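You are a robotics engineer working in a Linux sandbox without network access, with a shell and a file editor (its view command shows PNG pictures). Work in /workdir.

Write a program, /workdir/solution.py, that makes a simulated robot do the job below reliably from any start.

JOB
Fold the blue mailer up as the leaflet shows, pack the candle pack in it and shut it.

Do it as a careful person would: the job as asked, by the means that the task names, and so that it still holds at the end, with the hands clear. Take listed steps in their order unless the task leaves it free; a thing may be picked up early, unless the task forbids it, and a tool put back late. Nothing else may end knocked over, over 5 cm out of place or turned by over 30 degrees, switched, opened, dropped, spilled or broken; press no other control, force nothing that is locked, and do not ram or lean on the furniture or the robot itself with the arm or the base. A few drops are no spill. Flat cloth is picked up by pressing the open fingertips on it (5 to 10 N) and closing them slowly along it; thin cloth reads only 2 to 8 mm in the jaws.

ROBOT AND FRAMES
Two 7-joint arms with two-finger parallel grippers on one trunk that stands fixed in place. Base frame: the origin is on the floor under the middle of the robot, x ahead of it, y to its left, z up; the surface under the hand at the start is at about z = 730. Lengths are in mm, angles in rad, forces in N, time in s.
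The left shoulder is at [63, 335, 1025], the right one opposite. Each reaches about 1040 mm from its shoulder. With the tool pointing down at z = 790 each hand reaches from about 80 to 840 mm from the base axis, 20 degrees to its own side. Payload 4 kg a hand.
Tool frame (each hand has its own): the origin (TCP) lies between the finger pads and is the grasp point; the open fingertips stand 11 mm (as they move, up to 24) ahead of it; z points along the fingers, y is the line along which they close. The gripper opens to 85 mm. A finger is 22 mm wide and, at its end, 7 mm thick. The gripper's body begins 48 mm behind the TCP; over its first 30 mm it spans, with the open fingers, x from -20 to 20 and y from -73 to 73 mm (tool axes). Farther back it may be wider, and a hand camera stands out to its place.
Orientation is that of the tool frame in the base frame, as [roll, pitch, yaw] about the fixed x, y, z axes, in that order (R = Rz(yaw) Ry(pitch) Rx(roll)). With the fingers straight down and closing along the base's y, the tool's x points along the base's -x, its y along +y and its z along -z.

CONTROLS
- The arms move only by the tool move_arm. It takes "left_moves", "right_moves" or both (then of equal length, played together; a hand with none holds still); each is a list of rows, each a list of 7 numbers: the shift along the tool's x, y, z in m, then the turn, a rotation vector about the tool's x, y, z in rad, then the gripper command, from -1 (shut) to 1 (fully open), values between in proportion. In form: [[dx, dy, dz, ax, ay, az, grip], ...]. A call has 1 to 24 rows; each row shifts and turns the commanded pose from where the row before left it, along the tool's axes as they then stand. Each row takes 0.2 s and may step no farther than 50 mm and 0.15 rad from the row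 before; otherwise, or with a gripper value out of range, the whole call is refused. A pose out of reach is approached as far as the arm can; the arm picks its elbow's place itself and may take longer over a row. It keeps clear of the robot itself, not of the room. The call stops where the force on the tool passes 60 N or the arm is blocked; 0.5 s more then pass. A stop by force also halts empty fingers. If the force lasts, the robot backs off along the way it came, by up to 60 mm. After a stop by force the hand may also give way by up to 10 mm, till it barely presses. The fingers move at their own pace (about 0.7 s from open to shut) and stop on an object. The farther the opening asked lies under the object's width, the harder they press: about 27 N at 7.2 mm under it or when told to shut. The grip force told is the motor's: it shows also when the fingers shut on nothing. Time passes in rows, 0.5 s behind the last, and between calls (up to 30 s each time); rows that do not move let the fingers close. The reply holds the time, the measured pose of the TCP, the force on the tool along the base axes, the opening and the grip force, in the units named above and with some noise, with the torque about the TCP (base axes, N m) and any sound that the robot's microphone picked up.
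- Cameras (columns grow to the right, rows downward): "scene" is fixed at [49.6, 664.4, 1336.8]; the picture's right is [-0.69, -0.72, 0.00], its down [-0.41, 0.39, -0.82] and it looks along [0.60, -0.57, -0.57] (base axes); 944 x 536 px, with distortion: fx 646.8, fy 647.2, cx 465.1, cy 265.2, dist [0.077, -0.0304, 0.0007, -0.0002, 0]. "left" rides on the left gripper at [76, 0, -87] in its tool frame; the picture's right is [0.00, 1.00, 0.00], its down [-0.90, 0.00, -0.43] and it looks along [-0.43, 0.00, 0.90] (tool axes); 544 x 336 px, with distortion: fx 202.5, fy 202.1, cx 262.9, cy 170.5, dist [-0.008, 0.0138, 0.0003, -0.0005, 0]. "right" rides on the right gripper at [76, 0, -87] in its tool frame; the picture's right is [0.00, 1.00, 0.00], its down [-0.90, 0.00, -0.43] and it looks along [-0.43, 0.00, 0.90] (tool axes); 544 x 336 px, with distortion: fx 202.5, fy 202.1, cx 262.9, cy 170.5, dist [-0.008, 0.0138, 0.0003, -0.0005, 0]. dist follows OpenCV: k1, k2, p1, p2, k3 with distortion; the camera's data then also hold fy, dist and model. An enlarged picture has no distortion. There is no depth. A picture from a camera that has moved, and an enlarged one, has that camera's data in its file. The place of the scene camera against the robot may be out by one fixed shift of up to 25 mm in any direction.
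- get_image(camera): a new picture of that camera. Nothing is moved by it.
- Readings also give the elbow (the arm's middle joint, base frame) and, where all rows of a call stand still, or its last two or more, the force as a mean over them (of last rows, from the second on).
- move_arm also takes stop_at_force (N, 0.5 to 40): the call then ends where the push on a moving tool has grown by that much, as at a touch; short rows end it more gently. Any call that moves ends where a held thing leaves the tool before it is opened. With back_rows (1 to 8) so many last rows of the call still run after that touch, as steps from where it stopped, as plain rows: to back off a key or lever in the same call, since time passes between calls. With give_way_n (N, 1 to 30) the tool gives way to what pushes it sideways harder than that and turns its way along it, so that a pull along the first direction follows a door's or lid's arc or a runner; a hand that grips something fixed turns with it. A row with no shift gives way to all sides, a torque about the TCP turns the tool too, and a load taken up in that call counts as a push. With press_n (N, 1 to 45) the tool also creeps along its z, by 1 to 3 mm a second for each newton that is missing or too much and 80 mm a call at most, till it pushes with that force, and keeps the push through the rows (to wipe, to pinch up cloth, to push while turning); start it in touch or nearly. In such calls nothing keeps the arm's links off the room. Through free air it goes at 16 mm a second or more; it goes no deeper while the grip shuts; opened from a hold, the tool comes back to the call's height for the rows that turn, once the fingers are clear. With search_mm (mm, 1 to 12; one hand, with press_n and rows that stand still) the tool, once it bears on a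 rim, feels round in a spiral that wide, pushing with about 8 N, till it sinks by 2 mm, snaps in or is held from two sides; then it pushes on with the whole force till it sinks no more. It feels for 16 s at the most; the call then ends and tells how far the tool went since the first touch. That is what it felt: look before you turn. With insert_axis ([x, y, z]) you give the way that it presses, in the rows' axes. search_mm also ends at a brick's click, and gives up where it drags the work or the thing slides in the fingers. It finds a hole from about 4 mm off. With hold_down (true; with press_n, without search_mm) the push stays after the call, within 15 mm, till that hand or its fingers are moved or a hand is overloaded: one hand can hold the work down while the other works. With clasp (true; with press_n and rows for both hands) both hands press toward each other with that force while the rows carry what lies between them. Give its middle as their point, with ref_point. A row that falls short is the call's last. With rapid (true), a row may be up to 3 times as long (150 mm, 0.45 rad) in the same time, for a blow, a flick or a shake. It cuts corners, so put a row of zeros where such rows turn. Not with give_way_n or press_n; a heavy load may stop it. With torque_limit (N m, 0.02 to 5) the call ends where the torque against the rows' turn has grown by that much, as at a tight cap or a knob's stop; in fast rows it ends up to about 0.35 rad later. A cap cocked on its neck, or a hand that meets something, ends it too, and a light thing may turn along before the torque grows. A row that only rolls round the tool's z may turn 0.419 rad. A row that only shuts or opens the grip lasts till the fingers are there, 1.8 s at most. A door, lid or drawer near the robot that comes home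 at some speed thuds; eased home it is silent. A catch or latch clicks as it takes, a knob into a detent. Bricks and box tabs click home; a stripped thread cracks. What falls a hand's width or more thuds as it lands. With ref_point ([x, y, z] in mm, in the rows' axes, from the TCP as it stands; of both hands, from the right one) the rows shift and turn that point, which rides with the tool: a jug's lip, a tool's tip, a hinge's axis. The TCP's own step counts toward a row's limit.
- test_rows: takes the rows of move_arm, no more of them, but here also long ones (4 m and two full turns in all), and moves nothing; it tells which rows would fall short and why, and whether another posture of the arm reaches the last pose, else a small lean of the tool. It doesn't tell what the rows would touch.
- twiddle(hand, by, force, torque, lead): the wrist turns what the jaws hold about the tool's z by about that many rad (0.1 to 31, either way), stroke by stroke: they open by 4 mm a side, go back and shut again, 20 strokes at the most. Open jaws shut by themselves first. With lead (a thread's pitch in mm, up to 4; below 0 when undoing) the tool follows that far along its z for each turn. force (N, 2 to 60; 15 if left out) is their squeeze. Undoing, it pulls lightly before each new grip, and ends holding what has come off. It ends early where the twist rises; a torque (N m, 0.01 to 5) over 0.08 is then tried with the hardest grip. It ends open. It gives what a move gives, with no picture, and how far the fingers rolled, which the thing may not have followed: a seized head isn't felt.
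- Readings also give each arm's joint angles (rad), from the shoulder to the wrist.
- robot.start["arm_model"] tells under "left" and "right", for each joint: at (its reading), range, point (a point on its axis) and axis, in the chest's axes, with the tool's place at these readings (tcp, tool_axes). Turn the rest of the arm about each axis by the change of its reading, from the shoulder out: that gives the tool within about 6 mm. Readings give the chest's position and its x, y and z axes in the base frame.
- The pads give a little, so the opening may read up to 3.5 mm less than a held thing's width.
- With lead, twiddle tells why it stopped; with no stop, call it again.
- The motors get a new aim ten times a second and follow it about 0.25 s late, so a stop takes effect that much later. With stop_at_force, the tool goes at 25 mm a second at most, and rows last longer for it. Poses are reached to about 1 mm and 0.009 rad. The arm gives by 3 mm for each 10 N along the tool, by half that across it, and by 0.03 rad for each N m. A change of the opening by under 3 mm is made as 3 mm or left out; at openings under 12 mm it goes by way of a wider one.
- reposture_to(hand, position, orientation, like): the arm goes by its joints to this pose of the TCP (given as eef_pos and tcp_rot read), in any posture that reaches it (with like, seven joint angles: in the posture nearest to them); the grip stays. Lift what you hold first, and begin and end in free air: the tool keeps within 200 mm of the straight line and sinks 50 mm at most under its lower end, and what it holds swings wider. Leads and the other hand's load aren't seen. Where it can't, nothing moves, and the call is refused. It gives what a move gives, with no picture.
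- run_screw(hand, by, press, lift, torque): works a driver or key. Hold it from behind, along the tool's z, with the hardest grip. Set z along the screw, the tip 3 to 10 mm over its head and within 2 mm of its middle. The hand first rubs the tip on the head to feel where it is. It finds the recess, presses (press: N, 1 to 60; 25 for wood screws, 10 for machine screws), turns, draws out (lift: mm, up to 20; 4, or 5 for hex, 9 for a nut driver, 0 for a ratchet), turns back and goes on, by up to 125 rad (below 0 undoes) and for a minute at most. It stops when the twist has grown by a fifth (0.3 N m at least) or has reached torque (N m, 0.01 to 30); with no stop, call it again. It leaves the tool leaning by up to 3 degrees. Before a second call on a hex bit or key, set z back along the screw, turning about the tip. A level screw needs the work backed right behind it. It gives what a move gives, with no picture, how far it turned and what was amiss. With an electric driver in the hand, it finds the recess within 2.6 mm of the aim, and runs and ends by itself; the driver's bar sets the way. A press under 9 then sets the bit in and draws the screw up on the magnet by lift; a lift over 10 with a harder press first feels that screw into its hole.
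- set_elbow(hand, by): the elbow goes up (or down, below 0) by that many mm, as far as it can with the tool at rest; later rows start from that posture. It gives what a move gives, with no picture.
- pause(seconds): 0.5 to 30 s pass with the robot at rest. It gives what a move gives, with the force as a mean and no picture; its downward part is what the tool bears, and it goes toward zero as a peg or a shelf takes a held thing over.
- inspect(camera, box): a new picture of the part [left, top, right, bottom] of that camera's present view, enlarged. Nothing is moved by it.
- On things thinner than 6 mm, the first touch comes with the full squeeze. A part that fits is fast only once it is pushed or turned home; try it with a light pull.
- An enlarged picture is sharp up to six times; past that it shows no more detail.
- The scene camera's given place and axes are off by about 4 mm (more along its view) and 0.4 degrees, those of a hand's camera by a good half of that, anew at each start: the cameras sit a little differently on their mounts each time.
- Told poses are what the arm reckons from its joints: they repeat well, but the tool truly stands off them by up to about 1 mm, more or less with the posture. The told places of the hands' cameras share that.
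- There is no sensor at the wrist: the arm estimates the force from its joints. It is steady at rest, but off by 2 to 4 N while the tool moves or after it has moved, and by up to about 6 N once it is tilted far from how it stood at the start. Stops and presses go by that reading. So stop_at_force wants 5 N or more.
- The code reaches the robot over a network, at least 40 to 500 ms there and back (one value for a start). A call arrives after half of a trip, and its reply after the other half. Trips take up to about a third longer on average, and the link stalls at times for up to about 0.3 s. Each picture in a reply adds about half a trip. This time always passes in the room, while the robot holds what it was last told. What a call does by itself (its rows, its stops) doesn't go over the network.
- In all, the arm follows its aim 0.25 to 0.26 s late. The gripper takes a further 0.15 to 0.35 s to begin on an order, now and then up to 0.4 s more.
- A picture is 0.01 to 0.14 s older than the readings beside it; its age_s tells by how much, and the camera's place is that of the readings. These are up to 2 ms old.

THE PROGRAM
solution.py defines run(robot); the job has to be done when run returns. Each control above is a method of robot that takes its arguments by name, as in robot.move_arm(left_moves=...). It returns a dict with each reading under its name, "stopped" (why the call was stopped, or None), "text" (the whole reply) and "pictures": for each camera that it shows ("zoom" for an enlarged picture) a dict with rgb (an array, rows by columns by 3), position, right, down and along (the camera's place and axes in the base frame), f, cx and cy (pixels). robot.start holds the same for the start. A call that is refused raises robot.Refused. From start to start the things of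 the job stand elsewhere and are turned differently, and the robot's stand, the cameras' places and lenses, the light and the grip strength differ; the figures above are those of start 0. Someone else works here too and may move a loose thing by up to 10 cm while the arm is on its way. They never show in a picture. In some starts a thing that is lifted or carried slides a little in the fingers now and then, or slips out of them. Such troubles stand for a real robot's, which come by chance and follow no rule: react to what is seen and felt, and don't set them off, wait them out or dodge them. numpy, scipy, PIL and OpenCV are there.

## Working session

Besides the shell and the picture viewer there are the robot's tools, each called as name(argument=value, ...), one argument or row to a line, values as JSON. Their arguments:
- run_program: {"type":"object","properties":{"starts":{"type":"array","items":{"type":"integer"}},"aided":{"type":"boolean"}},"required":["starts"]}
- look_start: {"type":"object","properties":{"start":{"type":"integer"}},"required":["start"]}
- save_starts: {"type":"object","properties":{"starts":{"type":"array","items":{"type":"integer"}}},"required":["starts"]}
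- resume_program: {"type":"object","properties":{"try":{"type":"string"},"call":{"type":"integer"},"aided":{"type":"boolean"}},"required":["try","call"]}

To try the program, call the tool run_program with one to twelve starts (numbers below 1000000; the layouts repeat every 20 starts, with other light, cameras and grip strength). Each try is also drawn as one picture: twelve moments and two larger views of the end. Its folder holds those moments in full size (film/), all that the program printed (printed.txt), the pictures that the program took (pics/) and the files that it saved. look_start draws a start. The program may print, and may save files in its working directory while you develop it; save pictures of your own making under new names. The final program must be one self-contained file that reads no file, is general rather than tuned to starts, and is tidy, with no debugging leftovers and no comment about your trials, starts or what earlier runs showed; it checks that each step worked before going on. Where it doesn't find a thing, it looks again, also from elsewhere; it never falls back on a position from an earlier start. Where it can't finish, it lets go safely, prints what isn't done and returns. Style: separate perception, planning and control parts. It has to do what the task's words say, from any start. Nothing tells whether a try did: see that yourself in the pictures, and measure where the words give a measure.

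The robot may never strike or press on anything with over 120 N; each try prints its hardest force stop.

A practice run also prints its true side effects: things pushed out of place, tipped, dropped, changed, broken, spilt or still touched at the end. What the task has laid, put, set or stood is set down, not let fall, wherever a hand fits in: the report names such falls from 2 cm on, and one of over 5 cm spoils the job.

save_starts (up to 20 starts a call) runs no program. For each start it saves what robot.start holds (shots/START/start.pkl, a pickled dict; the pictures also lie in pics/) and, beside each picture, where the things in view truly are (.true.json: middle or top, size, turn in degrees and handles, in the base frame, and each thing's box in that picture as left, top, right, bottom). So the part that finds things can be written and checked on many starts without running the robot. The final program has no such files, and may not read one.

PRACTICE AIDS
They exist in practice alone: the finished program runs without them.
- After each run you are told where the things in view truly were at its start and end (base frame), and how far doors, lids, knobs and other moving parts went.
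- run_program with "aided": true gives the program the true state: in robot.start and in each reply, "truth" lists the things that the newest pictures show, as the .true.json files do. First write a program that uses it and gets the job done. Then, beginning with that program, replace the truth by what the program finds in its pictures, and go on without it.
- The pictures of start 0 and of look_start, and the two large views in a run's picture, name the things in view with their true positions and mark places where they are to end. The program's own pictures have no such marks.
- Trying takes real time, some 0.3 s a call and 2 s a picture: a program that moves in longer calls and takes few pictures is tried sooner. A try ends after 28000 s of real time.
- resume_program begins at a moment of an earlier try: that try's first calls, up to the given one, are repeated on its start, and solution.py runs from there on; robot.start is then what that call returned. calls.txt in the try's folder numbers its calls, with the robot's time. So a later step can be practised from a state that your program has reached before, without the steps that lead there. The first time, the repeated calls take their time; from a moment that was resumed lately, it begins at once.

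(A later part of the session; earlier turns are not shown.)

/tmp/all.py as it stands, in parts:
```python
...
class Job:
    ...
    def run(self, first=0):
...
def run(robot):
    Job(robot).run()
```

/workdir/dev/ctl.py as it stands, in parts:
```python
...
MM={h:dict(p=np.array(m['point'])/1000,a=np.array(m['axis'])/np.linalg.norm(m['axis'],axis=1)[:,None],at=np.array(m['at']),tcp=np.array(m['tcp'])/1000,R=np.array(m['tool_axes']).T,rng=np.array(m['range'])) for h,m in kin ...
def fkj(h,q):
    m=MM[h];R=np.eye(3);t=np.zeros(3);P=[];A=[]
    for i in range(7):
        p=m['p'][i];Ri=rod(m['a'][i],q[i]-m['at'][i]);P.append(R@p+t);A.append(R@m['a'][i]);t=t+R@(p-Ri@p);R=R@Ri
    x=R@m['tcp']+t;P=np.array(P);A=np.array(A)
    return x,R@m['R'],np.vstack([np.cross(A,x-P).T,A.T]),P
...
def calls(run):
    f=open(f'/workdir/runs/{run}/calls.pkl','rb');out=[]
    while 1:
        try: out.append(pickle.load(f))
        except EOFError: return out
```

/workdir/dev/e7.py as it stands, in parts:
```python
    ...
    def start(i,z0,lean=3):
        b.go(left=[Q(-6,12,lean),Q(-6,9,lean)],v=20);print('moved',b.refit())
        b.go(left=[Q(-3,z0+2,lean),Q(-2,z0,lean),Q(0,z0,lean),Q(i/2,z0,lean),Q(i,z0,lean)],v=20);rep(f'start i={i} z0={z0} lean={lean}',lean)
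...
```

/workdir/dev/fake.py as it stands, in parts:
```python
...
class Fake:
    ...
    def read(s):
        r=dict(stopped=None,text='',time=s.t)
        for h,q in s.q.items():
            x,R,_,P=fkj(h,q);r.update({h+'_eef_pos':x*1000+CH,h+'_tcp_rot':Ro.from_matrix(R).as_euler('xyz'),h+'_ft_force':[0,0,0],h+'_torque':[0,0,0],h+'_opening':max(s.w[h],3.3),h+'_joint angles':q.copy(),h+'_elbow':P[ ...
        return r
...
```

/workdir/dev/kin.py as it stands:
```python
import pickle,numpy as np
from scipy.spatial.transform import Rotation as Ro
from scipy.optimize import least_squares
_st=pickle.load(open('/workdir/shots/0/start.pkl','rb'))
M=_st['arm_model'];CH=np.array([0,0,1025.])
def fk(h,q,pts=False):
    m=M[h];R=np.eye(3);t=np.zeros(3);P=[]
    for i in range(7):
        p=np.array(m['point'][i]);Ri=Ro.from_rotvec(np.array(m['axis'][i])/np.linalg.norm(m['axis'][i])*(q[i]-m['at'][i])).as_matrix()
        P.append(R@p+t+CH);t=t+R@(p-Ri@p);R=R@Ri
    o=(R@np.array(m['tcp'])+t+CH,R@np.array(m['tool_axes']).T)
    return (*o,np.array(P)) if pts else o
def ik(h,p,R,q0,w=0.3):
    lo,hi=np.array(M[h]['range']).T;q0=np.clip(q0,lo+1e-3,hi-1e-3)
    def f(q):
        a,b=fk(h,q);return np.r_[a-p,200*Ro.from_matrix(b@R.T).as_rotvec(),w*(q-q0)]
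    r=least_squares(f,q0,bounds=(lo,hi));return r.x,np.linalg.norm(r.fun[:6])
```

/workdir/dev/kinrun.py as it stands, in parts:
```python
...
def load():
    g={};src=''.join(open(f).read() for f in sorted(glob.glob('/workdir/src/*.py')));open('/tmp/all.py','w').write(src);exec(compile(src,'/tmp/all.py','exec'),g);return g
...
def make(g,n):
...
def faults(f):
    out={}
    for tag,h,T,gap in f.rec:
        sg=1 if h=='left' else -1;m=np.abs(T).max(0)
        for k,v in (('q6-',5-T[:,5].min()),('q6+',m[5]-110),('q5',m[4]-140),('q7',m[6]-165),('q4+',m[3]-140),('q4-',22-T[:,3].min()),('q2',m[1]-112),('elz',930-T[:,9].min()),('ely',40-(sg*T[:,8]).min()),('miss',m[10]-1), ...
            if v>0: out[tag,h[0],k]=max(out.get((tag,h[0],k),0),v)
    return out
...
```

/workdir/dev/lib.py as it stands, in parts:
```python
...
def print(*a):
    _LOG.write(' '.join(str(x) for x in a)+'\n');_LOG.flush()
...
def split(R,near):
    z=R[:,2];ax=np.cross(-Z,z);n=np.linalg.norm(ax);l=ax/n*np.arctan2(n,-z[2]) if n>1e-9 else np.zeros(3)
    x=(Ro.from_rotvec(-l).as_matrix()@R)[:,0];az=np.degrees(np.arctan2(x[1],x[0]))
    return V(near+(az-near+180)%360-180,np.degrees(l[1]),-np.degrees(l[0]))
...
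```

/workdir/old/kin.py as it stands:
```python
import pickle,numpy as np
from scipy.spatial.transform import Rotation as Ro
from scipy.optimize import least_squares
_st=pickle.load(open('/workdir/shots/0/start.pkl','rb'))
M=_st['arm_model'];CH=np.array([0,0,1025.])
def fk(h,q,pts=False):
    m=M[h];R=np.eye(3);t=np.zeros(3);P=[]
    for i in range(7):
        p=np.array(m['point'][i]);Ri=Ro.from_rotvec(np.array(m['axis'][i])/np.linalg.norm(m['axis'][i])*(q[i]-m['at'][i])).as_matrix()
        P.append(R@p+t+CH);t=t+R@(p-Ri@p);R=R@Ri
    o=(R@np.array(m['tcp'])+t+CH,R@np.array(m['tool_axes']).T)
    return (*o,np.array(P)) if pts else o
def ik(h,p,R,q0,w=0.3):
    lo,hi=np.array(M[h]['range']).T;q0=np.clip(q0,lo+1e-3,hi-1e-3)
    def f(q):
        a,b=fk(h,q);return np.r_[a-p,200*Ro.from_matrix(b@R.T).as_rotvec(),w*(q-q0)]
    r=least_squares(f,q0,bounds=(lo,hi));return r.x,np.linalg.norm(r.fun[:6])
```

```bash
cd /workdir && cat dev/m3_ok.py; python3 -c "
import pickle
for k,v in sorted(pickle.load(open('dev/layouts.pkl','rb')).items()) if isinstance(pickle.load(open('dev/layouts.pkl','rb')),dict) else enumerate(pickle.load(open('dev/layouts.pkl','rb'))): print(k,v)"
```

```text
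class Job:
    def __init__(s, robot):
        s.robot = robot; robot.job = s; s.box = None; s.arms = Arms(robot)
        try: s.look()
        except Exception: pass
    def look(s):
        new = s.robot.true_frame()
        log('   frame', np.array(new), '' if s.box is None else (s.box.local((new.x, new.y, 0))[:2], round(new.yaw - s.box.yaw, 1))); s.box = new
    def go(s, tag='', step=45, **paths):
        s.robot.tag = tag
        opts = {k: paths.pop(k) for k in list(paths) if k not in HANDS}
        ok = s.arms.move({h: [w if isinstance(w, Pose) else s.box.pose(h, w) for w in (p if isinstance(p, list) else [p])] for h, p in paths.items()}, step, **opts)
        if not ok and 'stop_at_force' not in opts: log('   NOT OK')
        return ok
    def do(s, hand, tag, path, step=45, **opts): return s.go(tag, step, **{hand: path}, **opts)
    def roll(s, **az):
        s.robot.tag = 'roll'; s.arms.roll({h: s.box.pose(h, Way(0, 0, 0, a)).turn[0] for h, a in az.items()})
    def snap(s, *a, **k): s.robot.snap(*a, **k)
    def posture(s, hand, way, swivel=-25):
        p = s.box.pose(hand, way); R = tool_axes(p.turn); s.robot.tag = 'posture'
        like = list(map(float, np.radians([.35 * swivel + 10, 25 - .45 * swivel, swivel, 100, 5 - .6 * swivel, 50 - .3 * swivel, SIGN[hand] * p.turn[0] - 50])))
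        s.arms.reading = s.robot.reposture_to(hand=hand, position=list(map(float, p.tip - R[:, 2] * tip_ahead(s.arms.aim[hand].opening))), orientation=list(map(float, Rotation.from_matrix(R).as_euler('xyz'))), like=like)
        s.arms.adopt(hand, p.turn[0], s.arms.aim[hand].opening)

def aligned(tip, back, camera, opening, near):
    t = tool_turn(np.column_stack([camera, np.cross(camera, back), -back]), near)
    return Way(*tip, t[0], np.hypot(t[1], t[2]), np.degrees(np.arctan2(t[2], t[1])), opening)
def axes_of(way):
    c, s = cos_sin(way.toward); return tool_axes((way.azimuth, way.lean * c, way.lean * s))
def drawn_back(way, by):
    return Way(*(vec(*way[:3]) - by * axes_of(way)[:, 2]), *way[3:])
def jaw(point, out, azimuth, lean, tilt, opening):
    camera = vec(*cos_sin(azimuth), 0); (cl, sl), (ct, st) = cos_sin(lean), cos_sin(tilt)
    across, up = out * cl - Z * sl, out * sl + Z * cl
    return aligned(vec(*point) - across * opening / 2 + up * 11 * abs(st), up * ct + camera * st, camera * ct - up * st, opening, azimuth)
def finger_on(point, normal, azimuth, lean, toward):
    way = Way(0, 0, 0, azimuth, lean, toward); a = np.abs(normal @ axes_of(way))
    return Way(*(point + normal * (11 * a[0] + 7.5 * a[1])), *way[3:])
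def arc(hinge, length, steps): return [(hinge + length * cos_sin(a)[0] - bite, max(length * cos_sin(a)[1] - under, 0)) for a, bite, under in steps]
def first_lift(hinge, length, bite, top=35):
    edge = hinge + length
    return [(edge + 7, 14), (edge + 5, 1), (edge + 3, -1.5), (edge - bite, -1.5)], arc(hinge, length, [(a, bite + 2.5, .6) for a in np.linspace(0, top, 5)[1:]]) + arc(hinge, length, [(top - 5, 0, 0)]) + [(edge + 4, length * cos_sin(top - 12)[1]), (edge + 4, 1)]
def second_lift(hinge, length):
    return arc(hinge, length, ((12, 3.5, 10), (25, 3.5, 11), (40, 3.5, 11), (55, 2, 11), (70, 0, 13))) + [(hinge + 4, length - 16)]
def on_ear(wall, ear, opening=0, off=0, g=37):
    c, s = cos_sin(g); R = rot(X, wall) @ rot(-Y, ear)
    return aligned(vec(92.4, 56.5, 1.5) + R @ vec(21, 24, off), R @ vec(c, s, 0), R @ vec(-s, c, 0), opening, 90 + wall)
PARK = Way(200, -40, 150, 180, 25, 0)

def back_wall(j, goal):
    j.posture('left', Way(150, 60, 170, 120, 0, 0, OPEN)); j.posture('right', Way(150, 0, 170, 180, 20, 0, OPEN))
    down, up = first_lift(92.4, 53.1, 4); pad = lambda u, z: jaw((u, 80, z), X, 90, 3, 0, OPEN)
    j.go('over', left=pad(155, 50), right=Way(30, 25, 40, 180, 38, -40))
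    j.go('hold', 15, right=Way(30, 25, -5, 180, 38, -40)); j.look()
    j.go('edge', 20, left=[pad(*p) for p in down])
    j.go('lift', 8, left=[pad(*p) for p in up]); j.go('lift2', 8, left=[pad(*p) for p in second_lift(92.4, 53.1)]); j.look()
    j.go('erect', 15, left=on_ear(0, 90, OPEN, 40))
    j.go('pinch', 15, left=[on_ear(0, 90)] * 3)
    j.go('unhold', right=[Way(35, 20, 25, 180, 38, -40), PARK])
    start = j.box; n = 4
    ear = lambda a: np.interp(a, (0, 90, 130, 150), (90, 20, -12, -29))
    j.go('half', left=[on_ear(a, ear(a)) for a in range(8, 49, 8)])
    j.go('carry', 20, left=[Frame(*(np.array(start) + (np.array(goal) - start) * k / n)).pose('left', on_ear(48, ear(48))) for k in range(1, n + 1)])
    j.box = goal
    j.go('over', left=[on_ear(a, ear(a)) for a in range(56, 137, 8)])
    j.go('over', left=[on_ear(a, ear(a)) for a in (143, 150, 152)])
    j.arms.wait(30)
    j.go('back', left=[on_ear(a, e) for a, e in ((143, -22), (130, -12), (115, 0), (100, 8), (92, 10))])
    w = on_ear(92, 10, 30); j.go('open', left=[w] * 3)
    j.go('away', left=[drawn_back(w, 70), PARK]); j.look(); j.snap()

def front_grip(opening, z=34): return jaw((58, -56.5 - opening / 2, z), -Y, 180, 0, -28, opening)
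def on_front(a, tilt=-25):
    c, s = cos_sin(a); return jaw((52, -56.5 - 42 * c - 1.5 * s, 1.5 + 42 * s - 1.5 * c), -Y, 180, 0, tilt, 30)
def front_wall(j, fresh=True):
    hold = Way(15, 18, 16, 270, 37, -7)
    down, up = first_lift(56.5, 54.5, 6); pad = lambda y, z, tilt=0: jaw((48, -y, z), -Y, 180, 3, tilt, OPEN)
    if fresh:
        j.roll(right=270)
        j.go('over', left=pad(122, 70), right=[drawn_back(hold, 100), hold])
        j.go('hold', 12, right=hold._replace(u=18, y=13, z=-13))
    else: j.arms.aim['right'] = j.box.pose('right', Way(15, 18, -13, 270, 37, -7))
    bear(j, 'right', (0, 5, 42)); j.look()
    j.go('edge', 20, left=[pad(*p) for p in down])
    j.go('lift', 8, left=[pad(*p) for p in up]); j.go('lift2', 8, left=[pad(*p, t) for p, t in zip(second_lift(56.5, 54.5), (0, 0, 0, 0, -6, -12))]); j.look()
    assert j.robot.T['fw'] > 50
    j.go('narrow', left=[on_front(85)] * 3)
    j.go('fold', 12, left=[on_front(a) for a in range(100, 161, 10)]); j.arms.wait(15)
    j.go('relax', 15, left=[on_front(a) for a in range(150, 79, -10)])
    j.go('place', left=front_grip(30)); j.go('pinch', left=[front_grip(0)] * 3); j.look()
    j.go('unhold', right=[hold, drawn_back(hold, 100), PARK._replace(azimuth=270)]); j.roll(right=180); j.snap()

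def on_ear_face(side, wall, e, lean, toward):
    R = rot(X, wall) @ rot(-Y, e); m = vec(1, side, 1)
    return finger_on(m * (vec(92.4, 56.5, 1.5) + R @ vec(38, 22, -1.5)), m * (R @ -Z), 180, lean, toward)
def back_ear(e):
    E = (-35, -15, 5, 25, 45, 70, 90, 115, 145)
    return on_ear_face(1, 84, e, np.interp(e, E, (45, 45, 45, 43, 42, 40, 36, 30, 30)), np.interp(e, E, (30, 25, 5, -20, -30, -40, -48, -60, -70)))
def front_ear(e): return on_ear_face(-1, 90, e, 18, np.interp(e, (-20, 90, 145), (-35, 0, 25)))
def ears(j, hand, tops=(155, 150)):
    for name, f, top in (('back', back_ear, tops[0]), ('front', front_ear, tops[1])):
        first = f(-35)
        j.do(hand, name + ' ear to', [drawn_back(first, 75), first])
        arc = list(np.linspace(-20, top, 12))
        j.do(hand, 'fold', [f(e) for e in arc], 15)
        j.do(hand, 'relax', [f(e) for e in np.linspace(top, 70, 6)[1:]] + [drawn_back(f(70), 80)], 20)
    j.snap(); assert j.robot.all[f'blue mailer {hand} front ear']['now'] > 50
def hand_over(j, taker):
    giver = OTHER[taker]
    j.do(taker, 'take', [drawn_back(front_grip(30), 60), front_grip(30)] + [front_grip(0)] * 3, 30)
    j.do(giver, 'give', [front_grip(30)] * 3 + [drawn_back(front_grip(30), 60), PARK], 30); j.look()

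def straddle(u, z, lean, opening, tilt=8): return jaw((u, 0, z), X, 270, lean, tilt, opening)
def inner_point(outer, total, r):
    return vec(95.6, 1.5) + 55.4 * vec(*cos_sin(outer)) + 6.6 * vec(*cos_sin(outer + 8)) + r * vec(*cos_sin(total)) + 1.5 * vec(*cos_sin(total - 90))
def by_outer(outer, total, lean): return straddle(*inner_point(outer, total, 40), lean, 40)
def by_inner(outer, total, lean, r=30):
    c, s = cos_sin(lean); return straddle(*(inner_point(outer, total, r) + 43 * vec(c, -s)), lean, 40)
def on_inner(outer, total, opening=0):
    u, z = vec(95.6, 1.5) + 55.4 * vec(*cos_sin(outer)) + 6.6 * vec(*cos_sin((outer + total) / 2)) + 34 * vec(*cos_sin(total))
    c, s = cos_sin(90 - total); return straddle(u + c * opening / 2, z - s * opening / 2, 90 - total, opening)
def turned(way, pivot, R):
    axes = R @ axes_of(way)
    return aligned(pivot + R @ (vec(*way[:3]) - pivot), -axes[:, 2], axes[:, 0], way.opening, way.azimuth)
def under_side(a, bite=.5):
    lean = min(30, 90 - a); c, s = cos_sin(lean)
    return straddle(*(vec(95.6, 1.5) + (116 - bite) * vec(*cos_sin(a)) + 1.5 * vec(*cos_sin(a - 90)) - 17 * vec(s, c)), lean, 40)
def side_lift(j, hand):
    holder = OTHER[hand]
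    j.do(hand, 'to', [straddle(235, 130, 0, 40)._replace(azimuth=180)]); j.roll(**{hand: 270})
    for attempt in range(4):
        j.go('tip', **{hand: straddle(225, 45, 30, 40), holder: turned(front_grip(0, 36), vec(95.6, 0, 0), rot(Y, 5))})
        j.do(hand, 'under', [straddle(218, 12, 30, 40), straddle(199, 10, 30, 40)], 20)
        j.do(holder, 'lower', [front_grip(0), front_grip(0, 25)], 10)
        j.do(hand, 'raise', [under_side(18), on_inner(15, 60, 40)], 15)
        j.do(hand, 'pinch', [on_inner(15, 60)] * 3)
        if j.arms.opening(hand) > 1.5: break
        j.do(holder, 'regrip', [front_grip(0)] + [front_grip(24)] * 3); j.look(); j.do(holder, 'regrip', [front_grip(24)] + [front_grip(0)] * 3)
    j.do(hand, 'pull', [on_inner(*p) for p in ((25, 60), (35, 62))], 15)
    j.do(hand, 'pull', [on_inner(*p) for p in ((50, 70), (70, 85), (88, 103))], 15)
    j.do(hand, 'open', [by_outer(88, 103, 0)] * 2)
    j.do(hand, 'crease', [by_outer(91, t, 0) for t in (110, 130, 150)], 12)
    j.do(hand, 'crease', [by_outer(91, t, 0) for t in (170, 190, 210)], 12); j.snap()
    j.do(hand, 'relax', [by_outer(*s) for s in ((88, 185, 0), (78, 160, 0), (65, 135, 5), (52, 112, 15), (38, 88, 30))], 15)
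def side_roll(j, hand):
    j.do(hand, 'behind', [by_inner(44, 60, 42, 40)]); j.do(hand, 'behind', [by_inner(44, 90, 42, 27)], 20)
    j.do(hand, 'push', [by_inner(50, 112, 42, 27), by_inner(58, 128, 42, 28)], 12)
    j.do(hand, 'push', [by_inner(70, 152, 40)], 12)
    j.do(hand, 'push', [by_inner(80, 170, 32), by_inner(88, 185, 22)], 12)
    j.do(hand, 'sweep', [straddle(97.8, 38, 10, 40), straddle(97.8, 24, 0, 40), straddle(97.8, 8, 0, 40)], 8)
    j.do(hand, 'close', [straddle(97.3, 8, 0, 28)] * 2)
    j.do(hand, 'close', [straddle(92.3, 8, 0, 0)] * 4)
    j.do(hand, 'open', [straddle(92.3, 8, 0, 0)] + [straddle(106, 8, 0, 28)] * 3)
    j.do(hand, 'up', [straddle(106, 72, 0, 28), straddle(86, 72, 0, 0, 0), straddle(86, 64, 0, 0, 0)])
    j.do(hand, 'seat', [straddle(86, 44, 0, 0, 0)], 4)
    j.do(hand, 'leave', [straddle(86, 100, 0, 0), PARK._replace(azimuth=270)]); j.snap((-85, 0, 20), 90)
def bear(j, hand, goal, rounds=3):
    """moves the aim until the hand feels the force goal (u, Y, Z)"""
    goal = rot(Z, j.box.yaw) @ (vec(*goal) * vec(SIGN[hand], 1, 1))
    for _ in range(rounds):
        miss = j.arms.force(hand) - goal
        if np.linalg.norm(miss) < 4: break
        aim = j.arms.aim[hand]; j.do(hand, 'bear', aim._replace(tip=aim.tip + miss * vec(.45, .5, .6)), 6)

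def erect(j, hand):
    at = lambda y, z: Way(45, y, z, 270, 0, 0, 40)
    j.do(hand, 'behind lid', [at(0, 235)._replace(u=120), at(170, 235), at(170, 185)])
    j.do(hand, 'erect', [at(35, 188)], 25)
    j.do(hand, 'ease', [at(110, 188)], 12)
    j.do(hand, 'up', [at(110, 240), at(0, 240)._replace(u=180)])
def side(j, hand, first):
    j.do(OTHER[hand], 'press', front_grip(0, 25), 8)
    side_lift(j, hand)
    j.do(hand, 'out', [by_outer(38, 88, 30)._replace(z=125), straddle(200, 125, 30, 40)])
    if first: erect(j, hand)
    side_roll(j, hand)
    j.roll(**{hand: 180})
    j.do(OTHER[hand], 'ease', front_grip(0, 31), 8); j.look(); assert j.robot.T[hand[0] + 'iw'] > 70

LID = vec(0, 57.5, 56.6)
def lid_axes(lid): return rot(X, 90 + lid)
def on_wing(lid, wing, opening=0, r=36, s=72, g=8):
    R = lid_axes(lid) @ rot(-Y, wing); c, sn = cos_sin(g)
    return aligned(LID + lid_axes(lid) @ vec(84.6, 0, 0) + R @ vec(r, s, 0), R @ vec(sn, c, 0), R @ vec(-c, sn, 0), opening, 180 - wing)
def on_flap(lid, flap, opening=0, u=30, r=24, g=15):
    R = lid_axes(lid + flap); c, sn = cos_sin(g)
    return aligned(LID + lid_axes(lid) @ vec(u, 109.6, 0) + R @ vec(0, r, 0), R @ vec(sn, c, 0), R @ vec(-c, sn, 0), opening, 180)
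def on_lid(lid, s=70, u=25, into=0):
    R = lid_axes(lid); return finger_on(LID + R @ vec(u, s, into - 1.5), R @ -Z, 90, 28, 10)
def at_flap(lid, flap, r=40, u=15):
    R = lid_axes(lid + flap); return finger_on(LID + lid_axes(lid) @ vec(u, 109.6, 0) + R @ vec(0, r, -1.5), R @ -Z, 90, 30, -35)
def in_box(y, z, w=52): return Way(0, y, z, 180, 7, -90, w)

def pack(j):
    t = j.robot.all['candle pack']; f = Frame(*t['centre'][:2], j.box.yaw + (t['yaw'] - j.box.yaw + 90) % 180 - 90)
    at = lambda z, w: f.pose('right', Way(0, 0, z, 180, 0, 0, w))
    j.go('release', left=[front_grip(24)] * 3 + [drawn_back(front_grip(24), 60), PARK], right=[at(150, 80)]); j.look()
    j.go('pick', right=[at(50, 80), at(25, 80)] + [at(14, 0)] * 4)
    j.go('lift', 25, right=[at(185, 0)])
    put = lambda y, z, w=0: in_box(y, z, w)
    j.go('carry', 30, right=[put(-35, 185)._replace(u=210), put(-35, 150), put(-8, 80)])
    j.go('down', 12, right=[put(-5, 18.5)])
    j.go('open', right=[put(-5, 24.5, 64)] * 3); j.snap()
    j.go('up', 30, right=[put(-8, 70, 64), put(-25, 130, 64), PARK]); j.snap()
def drag(j, goal):
    j.look(); w = front_grip(20, 42)
    j.do('left', 'take', [drawn_back(w, 60), w] + [front_grip(0, 42)] * 3, 30)
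    j.box = goal; j.do('left', 'drag', front_grip(0, 41), 15); j.look()
def flap(j):
    j.do('left', 'press', front_grip(0, 35), 8)
    f = lambda lid, a, w=0: on_flap(lid, a, w, 45, 24, 25); w = f(0, 10, 40)
    j.do('right', 'to flap', [drawn_back(w, 70)._replace(u=170), drawn_back(w, 70), w] + [f(0, 10)] * 3)
    j.do('right', 'tilt', [f(-a / 9, a) for a in (15, 30, 45, 60, 78)]); j.snap((0, 0, 100))
    j.do('right', 'tilt back', [f(0, a) for a in (55, 35, 20)])
    w = f(0, 24, 30); j.do('right', 'off', [w] * 3 + [drawn_back(w, 60), Way(200, 20, 240, 180, 10, 0, 30)])
    w = front_grip(20, 42); j.do('left', 'release', [front_grip(0, 42)] + [w] * 3 + [drawn_back(w, 60), Way(200, -20, 200, 180, 10, 0, 30)]); j.look()
def down(w, dz): return w._replace(z=w.z - dz)
def both(j, tag, path, step=45): return j.go(tag, step, left=path, right=path)
def wing(lid, a, w=0): return on_wing(lid, a, w, 38, 72, 8)
def wings(j, swivel=-80):
    for hand in HANDS: j.posture(hand, Way(200, 20, 240, 180, 10, 0), swivel)
    w = wing(0, 0, 30)
    both(j, 'to wings', [drawn_back(w, 70), w] + [wing(0, 0)] * 3, 30)
    both(j, 'roll', [wing(0, a) for a in (24, 48, 72, 96)])
    both(j, 'swing', [down(wing(a, 95), 3) for a in (10, 20, 28)])
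    both(j, 'swing', [down(wing(a, 95), 4) for a in (36, 42, 46)])
def astride(y, z, u=8): return jaw((u, y, z), -Y, 0, 0, 24, 70)
def over_flap(lid, flap, r=36): return astride(*(LID + lid_axes(lid) @ vec(0, 109.6, 0) + lid_axes(lid + flap) @ vec(0, r, -1.5))[1:])
def shut(j):
    w = wing(46, 92, 14); on = lambda a, s, into=0: on_lid(a, s, 55, into)
    off = [down(wing(46, 94), 1)] + [w] * 3 + [drawn_back(w, 50)]
    j.do('left', 'let go', off + [Way(130, -70, 195, 60, 25, -30, 30)], 30)
    first = over_flap(47, 33)
    j.do('left', 'to flap', [drawn_back(first, 50), first], 25)
    stop = lambda y, z, u=-12: Way(u, y, z, 90, 42, 17, 30)
    j.do('right', 'let go', off + [Way(170, -60, 170, 90, 28, -20, 30)], 30); j.look()
    j.do('right', 'to stop', [Way(190, 60, 150, 90, 25, 17, 30), stop(95, 70, 60), stop(85, 32, 0), stop(70, 28)], 30)
    for s in ((50, 45), (52, 60), (54, 75), (56, 90), (58, 106)): j.do('left', 'fold', over_flap(*s), 8)
    j.snap((0, 0, 60), 130)
    for s in ((-48, 74), (-49, 68), (-50, 62)): j.do('left', 'enter', astride(*s), 6)
    j.snap((0, 0, 60), 130)
    j.do('right', 'to lid', [stop(85, 32), stop(95, 80, 60)._replace(opening=0), on(75, 70, -30), on(78, 70)], 30)
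    j.do('left', 'leave', [astride(-58, 64), astride(-58, 130, 40), PARK._replace(azimuth=0, lean=10)], 30)
    j.do('right', 'close', [on(84, 80), on(90, 92), on(90, 92, 10)], 8); j.arms.wait(10)
    j.do('right', 'leave', [on(90, 92, -30), PARK._replace(azimuth=90)], 20); j.arms.wait(10)
    j.do('left', 'view', Way(150, -150, 200, 0, 10, 0, 70)); j.snap((0, 0, 40), 130); j.robot.get_image(camera='left')
0 ((413.0, 125.0, -102.0), (626.0, -89.0, 69.0), (510.0, -215.0))
1 ((354.0, 77.0, -82.0), (544.0, -182.0, 122.0), (410.0, -315.0))
2 ((374.0, -99.0, -76.0), (567.0, -274.0, 18.0), (460.0, -365.0))
3 ((426.0, 18.0, 6.0), (496.0, -152.0, 175.0), (460.0, -315.0))
4 ((478.0, 100.0, -66.0), (644.0, -190.0, -6.0), (510.0, -315.0))
5 ((389.0, 23.0, -71.0), (582.0, -223.0, 134.0), (460.0, -365.0))
6 ((347.0, 83.0, -77.0), (575.0, -123.0, -137.0), (460.0, -265.0))
7 ((472.0, 178.0, -68.0), (704.0, -28.0, -110.0), (560.0, -165.0))
8 ((402.0, 126.0, -71.0), (462.0, -118.0, 15.0), (460.0, -215.0))
9 ((481.0, 173.0, -90.0), (617.0, -75.0, -94.0), (510.0, -215.0))
10 ((415.0, 37.0, -75.0), (632.0, -229.0, -41.0), (510.0, -365.0))
11 ((432.0, 143.0, -58.0), (549.0, -100.0, -3.0), (510.0, -215.0))
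12 ((456.0, 127.0, -124.0), (452.0, -130.0, 8.0), (510.0, -215.0))
13 ((381.0, 143.0, -96.0), (489.0, -170.0, 20.0), (460.0, -265.0))
14 ((345.0, 44.0, -81.0), (592.0, -238.0, -79.0), (410.0, -365.0))
15 ((474.0, 124.0, -74.0), (671.0, -127.0, 112.0), (560.0, -265.0))
16 ((391.0, 165.0, -96.0), (569.0, -129.0, 64.0), (460.0, -265.0))
17 ((427.0, 119.0, -90.0), (581.0, -192.0, 155.0), (460.0, -315.0))
18 ((355.0, 127.0, -79.0), (512.0, -118.0, -110.0), (410.0, -265.0))
19 ((505.0, 204.0, 8.0), (581.0, -12.0, 10.0), (510.0, -215.0))
```

```bash
cd /workdir && cat > dev/scan.py <<'E'
import sys; sys.path.insert(0,'/workdir/dev')
from kinrun import *
import collections, multiprocessing as mp, io, contextlib
def one(a):
    n,e=a; g=load_src()
    for k in g['ELBOW']: g['ELBOW'][k]=e
    f,j=make(g,n)
    with contextlib.redirect_stdout(io.StringIO()): j.run()
    return n,e,faults(f)
def load_src():
    g={};exec(compile(open('/tmp/all.py').read(),'/tmp/all.py','exec'),g);return g
if __name__=='__main__':
    load(); E=[1050,1120,1190,1260,1330]; N=[2,4,7,14,19]
    with mp.Pool(2) as p: R=p.map(one,[(n,e) for n in N for e in E])
    for e in E:
        A=collections.defaultdict(lambda:collections.defaultdict(dict))
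        for n,ee,F in R:
            if ee==e:
                for (tag,h,k),v in F.items():
                    d=A[tag.split(':')[0],h][k]; d[n]=max(d.get(n,0),v)
        print('=====',e)
        for k,v in A.items(): print(*k,' | '.join(kk+' '+','.join(f'{n}:{x:.0f}' for n,x in d.items()) for kk,d in v.items()))
E
export OMP_NUM_THREADS=1 OPENBLAS_NUM_THREADS=1; time python3 dev/scan.py
```

```text
===== 1050
survey r q6+ 2:10
lift_ear r q4+ 2:10,14:5 | elz 2:21,19:3
raise_back l q2 2:1,4:2,7:5 | elz 2:61,4:69,7:93,14:47 | q7 19:54 | q4+ 19:12 | q6- 19:83 | q5 19:86
raise_front r elz 2:30,4:32,7:28,14:35,19:17
turn_ears r elz 2:66,4:63,7:61,14:66,19:75 | q2 2:1,4:1,7:1,14:1,19:3 | q4+ 2:3
turn_ears l elz 2:66,4:60,7:60,14:63,19:60 | q2 2:1,4:0,7:0,14:1,19:0 | q6+ 7:2,19:11 | q4- 19:2
crease_side l elz 2:6,4:3,7:6,14:3,19:5
straighten_back l q6+ 2:0 | q4- 2:2
tuck_side l elz 2:49,4:42,7:39,14:45,19:29
tuck_side r elz 2:41,4:39,7:34,14:43,19:3
crease_flap r q5 2:26,4:26,7:24,14:26,19:24
enter_wings l q6+ 2:1,4:1,7:1,14:1,19:1
enter_wings r q6+ 2:0,4:0,7:0,14:0,19:0
enter_flap l q6+ 2:6,4:6,7:6,14:6,19:6 | q7 2:5,4:5,14:6 | q4+ 7:1,19:4
enter_flap r q6+ 2:5,4:5,7:5,14:5,19:5 | elz 2:8,4:8,14:14
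shut_lid r elz 2:16,4:16,7:4,14:19
survey l q6+ 4:8,7:14,19:18
take_pack r q6+ 4:3 | q4- 7:66 | miss 7:27
put_pack r q4- 7:134 | ely 7:127
lift_ear l q7 19:21
crease_side r q6+ 19:0
===== 1120
lift_ear r q4+ 2:10,14:5
turn_ears r q4+ 2:3 | elz 19:4
straighten_back l q4- 2:2
crease_flap r q5 2:25,4:25,7:22,14:25,19:21
raise_back l elz 4:23,7:50 | q6- 19:87 | q4+ 19:14 | q5 19:12
survey l q6+ 7:1,19:5
take_pack r q4- 7:66 | miss 7:27
put_pack r q4- 7:134 | ely 7:127 | q6+ 7:9
enter_flap l q4+ 7:2,19:4
turn_ears l q6+ 19:9 | q4- 19:2
===== 1190
lift_ear r q4+ 2:10,14:5 | q5 2:4,14:1
raise_back l q6- 2:61,4:2,14:15,19:82 | q5 2:17,19:26 | elz 7:14 | q4+ 19:14
turn_ears r q4+ 2:3
straighten_back l q4- 2:2
crease_flap r q5 2:26,4:26,7:21,14:25,19:19
enter_wings l q7 2:2,4:2,7:3,14:3,19:3
enter_flap l q7 2:0,4:0,7:2,14:2,19:2 | q4+ 7:2,19:5 | miss 7:1,19:36
enter_flap r miss 2:2,4:2,14:2
take_pack r q6+ 7:2 | q4- 7:67 | miss 7:28
put_pack r q6+ 7:28 | q4- 7:134 | elz 7:4 | ely 7:122
enter_wings r q7 14:1
turn_ears l q6+ 19:7 | q4- 19:2
crease_side l q7 19:3
tuck_side l q7 19:6
===== 1260
lift_ear r q6- 2:65,4:58,14:53 | q4+ 2:12,14:5 | q5 2:14,14:6 | miss 14:0
raise_back l q6- 2:20,4:3,14:11,19:44 | q4+ 19:14 | elz 19:52
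raise_back r q6- 2:63,4:59,14:56 | q5 2:12,14:10
raise_front r q6- 2:8
turn_ears r q6- 2:83,4:35,7:33,14:37,19:39 | q4+ 2:4 | miss 2:1,4:1,7:1,14:1,19:2 | ely 19:43
turn_ears l q6- 2:34,4:30,7:27,14:72,19:27 | miss 2:21,4:0 | q5 14:0 | q6+ 19:6 | q4- 19:2
straighten_back l q4- 2:2 | q7 19:7
tuck_side r q6- 2:1,7:2 | q5 19:1 | miss 19:1
crease_flap r q6- 2:79,4:79,7:79,14:77 | miss 2:11,4:11,7:7,14:180,19:499 | q5 7:23,14:130,19:20 | q7 14:15 | q6+ 19:0
enter_wings l q7 2:14,4:14,7:20,14:15,19:23 | miss 7:1,19:0 | q5 19:2 | q4+ 19:0
enter_wings r q7 2:12,4:12,7:4,14:12
enter_flap l q6- 2:75,4:75,7:70,19:68 | q5 2:14,4:14,7:16,19:25 | q7 2:92,4:92,7:95,14:14,19:100 | miss 2:42,4:42,14:292 | q4+ 7:3,14:28,19:6
enter_flap r q6- 2:84,4:84,14:83 | q7 2:11,4:11,7:3,14:11 | q5 2:27,4:27,14:26 | q4+ 7:1 | miss 7:201 | elz 7:42
shut_lid r q6- 2:60,4:60,14:60 | q5 2:27,4:27,14:26
tuck_side l q7 7:4,19:18
take_pack r q6+ 7:5 | q4- 7:66 | miss 7:29
put_pack r q6+ 7:50 | q4- 7:134 | q2 7:2 | elz 7:72 | ely 7:111
crease_side l q7 19:13
===== 1330
lift_ear r q6- 2:53,4:28,7:24,14:53 | q4+ 2:11,14:7 | miss 14:1
raise_back l q6- 2:15,4:3,14:10,19:52 | q4+ 19:13
raise_front r q6- 2:7,14:1,19:12
turn_ears r q6- 2:39,4:31,7:29,14:33,19:37 | q4+ 2:4 | ely 19:59
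turn_ears l q6- 2:29,4:27,7:26,14:31,19:23 | q6+ 19:5 | q4- 19:2
straighten_back l q4- 2:2 | q7 7:7,19:20
tuck_side l q7 2:8,4:27,7:35,14:24,19:37
tuck_side r q6- 2:2,4:1,7:4,14:0,19:33 | q7 2:27,14:6
crease_flap r q6- 2:75,4:75,7:67,14:76,19:62 | ely 19:27
enter_wings l q6- 2:36,4:36,7:44,14:36,19:49 | ely 2:113,4:113,7:102,14:114,19:83 | gap 2:91,4:91,7:67,14:91,19:44 | q4+ 19:2
enter_wings r q6- 2:32,4:32,7:23,14:33,19:18 | ely 2:113,4:113,7:109,14:113,19:106 | gap 2:91,4:91,7:67,14:91,19:44 | miss 14:0
enter_flap l q6- 2:80,4:80,7:74,14:81,19:73 | q7 2:86,4:86,7:87,14:84,19:87 | ely 2:113,4:113,7:101,14:114,19:82 | miss 2:1,4:1,19:0 | gap 2:86,4:86,7:67,14:87,19:40 | q4+ 7:5,14:0,19:7 | q5 7:6,19:10
enter_flap r q6- 2:97,4:97,7:96,14:97,19:94 | ely 2:113,4:113,7:110,14:113,19:106
shut_lid r q6- 2:76,4:76,7:73,14:77,19:71
crease_side l q7 4:3,7:15,19:28
take_pack r q6+ 7:9 | q4- 7:66 | miss 7:30
put_pack r q6+ 7:59 | q4- 7:134 | q2 7:8 | elz 7:115 | ely 7:89
crease_side r q6- 19:27
real	1m9.933s
user	2m11.289s
sys	0m0.619s
```

```bash
cd /workdir && ls runs | tail -5; ls runs/041_start4 runs/041_start4/pics; head -c 1500 runs/041_start4/calls.txt; cat runs/041_start4/pics/*left.json | tail -40 | tr -d ' \n'; df -h /workdir | tail -1; python3 - <<'E'
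import sys; sys.path.insert(0,'dev')
from ctl import *
x,R,J,P=fkj('left',MM['left']['at']);print(np.linalg.norm(x-P[5])*1000,np.linalg.norm(P[1]-P[3])*1000,np.linalg.norm(P[3]-P[5])*1000,P[1]*1000)
st=pickle.load(open('shots/0/start.pkl','rb'));print(st.keys());print({k:(v if k!='rgb' else v.shape) for k,v in st['pictures']['left'].items()})
for n,kw,r in calls('041_start4')[-3:]:
    print(n,[ (t['name'],{k:v for k,v in t.items() if k!='name'}) for t in r['truth'] if 'lid' in t['name'] or t['name']=='blue mailer'][:3])
E
```

```text
037_start4
038_start4
039_start4
040_start4
041_start4
runs/041_start4:
calls.pkl
calls.txt
film
film.png
log.txt
pics
printed.txt
solution.py

runs/041_start4/pics:
177_scene.json
177_scene.png
178_zoom.json
178_zoom.png
199_zoom.json
199_zoom.png
203_zoom.json
203_zoom.png
213_zoom.json
213_zoom.png
214_left.json
214_left.png
1 8.0 s reposture_to
2 11.8 s reposture_to
3 13.7 s move_arm
4 15.0 s move_arm
5 16.7 s move_arm
6 20.4 s move_arm
7 23.5 s move_arm
8 25.4 s move_arm
9 27.3 s move_arm
10 29.3 s move_arm
11 32.5 s move_arm
12 34.0 s move_arm
13 39.1 s move_arm
14 40.8 s move_arm
15 71.6 s pause
16 75.0 s move_arm
17 76.6 s move_arm
18 78.7 s move_arm
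19 79.0 s inspect
20 80.7 s move_arm
21 83.0 s move_arm
22 84.4 s move_arm
23 85.5 s move_arm
24 86.3 s move_arm
25 87.3 s move_arm
26 89.2 s move_arm
27 93.0 s move_arm
28 96.1 s move_arm
29 97.6 s move_arm
30 99.7 s move_arm
31 115.5 s pause
32 117.8 s move_arm
33 119.5 s move_arm
34 121.4 s move_arm
35 123.8 s move_arm
36 125.6 s move_arm
37 125.8 s inspect
38 128.1 s move_arm
39 132.1 s move_arm
40 134.6 s move_arm
41 136.4 s move_arm
42 139.6 s move_arm
43 142.1 s move_arm
44 142.3 s inspect
45 145.8 s move_arm
46 148.7 s move_arm
47 151.8 s move_arm
48 156.3 s move_arm
49 159.1 s move_arm
50 161.3 s move_arm
51 164.6 s move_arm
52 167.2 s move_arm
53 167.4 s inspect
54 168.7 s move_arm
55 170.8 s move_arm
56 173.0 s move_arm
57 175.5 s move_arm
58 175.7 s inspect
59 177.2 s move_arm
60 178.3 s move_arm
61 179.7 s move_arm
62 182.4 s move_arm
63 184.3 s move_arm
64 186.2 s move_arm
65 186.4 s inspect
66 189.6 s move_arm
67 191.3 s move_arm
68 194.1 s move_arm
69 196.1 s move_arm
70 198.2 s move_arm
71 200.9 s move_arm
72 203.5 s move_arm
73 204.7 s move_arm
74 206.2 s move_arm
75 207.3 s move_arm
76 208.8 s move_arm
77 211.2 s move_arm
78 2{"position":[394.8,252.9,1019.3],"right":[1.0,-0.0003,0.0013],"down":[-0.001,-0.8129,0.5824],"along":[0.0008,-0.5824,-0.8129],"f":202.5,"cx":262.9,"cy":170.5,"fy":202.1,"dist":[-0.008,0.0138,0.0003,-0.0005,0],"model":"radial","age_s":0.028}/dev/vda        252G  2.0G   80G   3% /
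309.50008077543373 420.7764846091093 314.4558474571589 [ 62.9 334.5   0. ]
dict_keys(['stopped', 'text', 'time', 'left_eef_pos', 'left_tcp_rot', 'left_ft_force', 'left_torque', 'left_opening', 'left_gripper_force', 'left_joint angles', 'left_elbow', 'right_eef_pos', 'right_tcp_rot', 'right_ft_force', 'right_torque', 'right_opening', 'right_gripper_force', 'right_joint angles', 'right_elbow', 'chest position', 'chest axes', 'pictures', 'arm_model'])
{'position': array([ 473.5,  302.8, 1060.8]), 'right': array([-2.e-04,  1.e+00,  3.e-04]), 'down': array([9.028e-01, 1.000e-04, 4.300e-01]), 'along': array([ 4.300e-01,  4.000e-04, -9.028e-01]), 'f': 202.5, 'cx': 262.9, 'cy': 170.5, 'fy': 202.1, 'dist': array([-0.008 ,  0.0138,  0.0003, -0.0005,  0.    ]), 'model': 'radial', 'age_s': 0.021, 'rgb': (336, 544, 3)}
move_arm [('blue mailer', {'centre': [532.0, 8.0, 731.0], 'size': [191.0, 113.0, 3.0], 'yaw': -95.0, 'tilt': 0, 'foot_top_z': [730.0, 733.0]}), ('blue mailer right lid wing', {'centre': [524.0, -77.0, 764.0], 'handles': [[513.0, -76.0, 746.0]], 'moves': 'turns', 'axis': [1.0, -0.09, 0.04], 'pivot': [526.0, -76.0, 784.0], 'now': 88.8, 'shut_open': [90.0, 0.0]}), ('blue mailer lid', {'centre': [532.0, 8.0, 784.0], 'moves': 'turns', 'axis': [-0.09, -1.0, 0.0], 'pivot': [587.0, 3.0, 786.0], 'now': 91.0, 'shut_open': [90.0, 0.0]})]
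inspect [('blue mailer', {'centre': [532.0, 8.0, 731.0], 'size': [191.0, 113.0, 3.0], 'yaw': -95.0, 'tilt': 0, 'foot_top_z': [730.0, 733.0]}), ('blue mailer right lid wing', {'centre': [524.0, -77.0, 764.0], 'handles': [[513.0, -76.0, 746.0]], 'moves': 'turns', 'axis': [1.0, -0.09, 0.04], 'pivot': [526.0, -76.0, 784.0], 'now': 88.8, 'shut_open': [90.0, 0.0]}), ('blue mailer lid', {'centre': [532.0, 8.0, 784.0], 'moves': 'turns', 'axis': [-0.09, -1.0, 0.0], 'pivot': [587.0, 3.0, 786.0], 'now': 91.0, 'shut_open': [90.0, 0.0]})]
get_image [('blue mailer', {'centre': [532.0, 8.0, 731.0], 'size': [191.0, 113.0, 3.0], 'yaw': -95.0, 'tilt': 0, 'foot_top_z': [730.0, 733.0]}), ('blue mailer right lid wing', {'centre': [524.0, -77.0, 764.0], 'handles': [[513.0, -76.0, 746.0]], 'moves': 'turns', 'axis': [1.0, -0.09, 0.04], 'pivot': [526.0, -76.0, 784.0], 'now': 88.8, 'shut_open': [90.0, 0.0]}), ('blue mailer lid', {'centre': [532.0, 8.0, 784.0], 'moves': 'turns', 'axis': [-0.09, -1.0, 0.0], 'pivot': [587.0, 3.0, 786.0], 'now': 91.0, 'shut_open': [90.0, 0.0]})]
```

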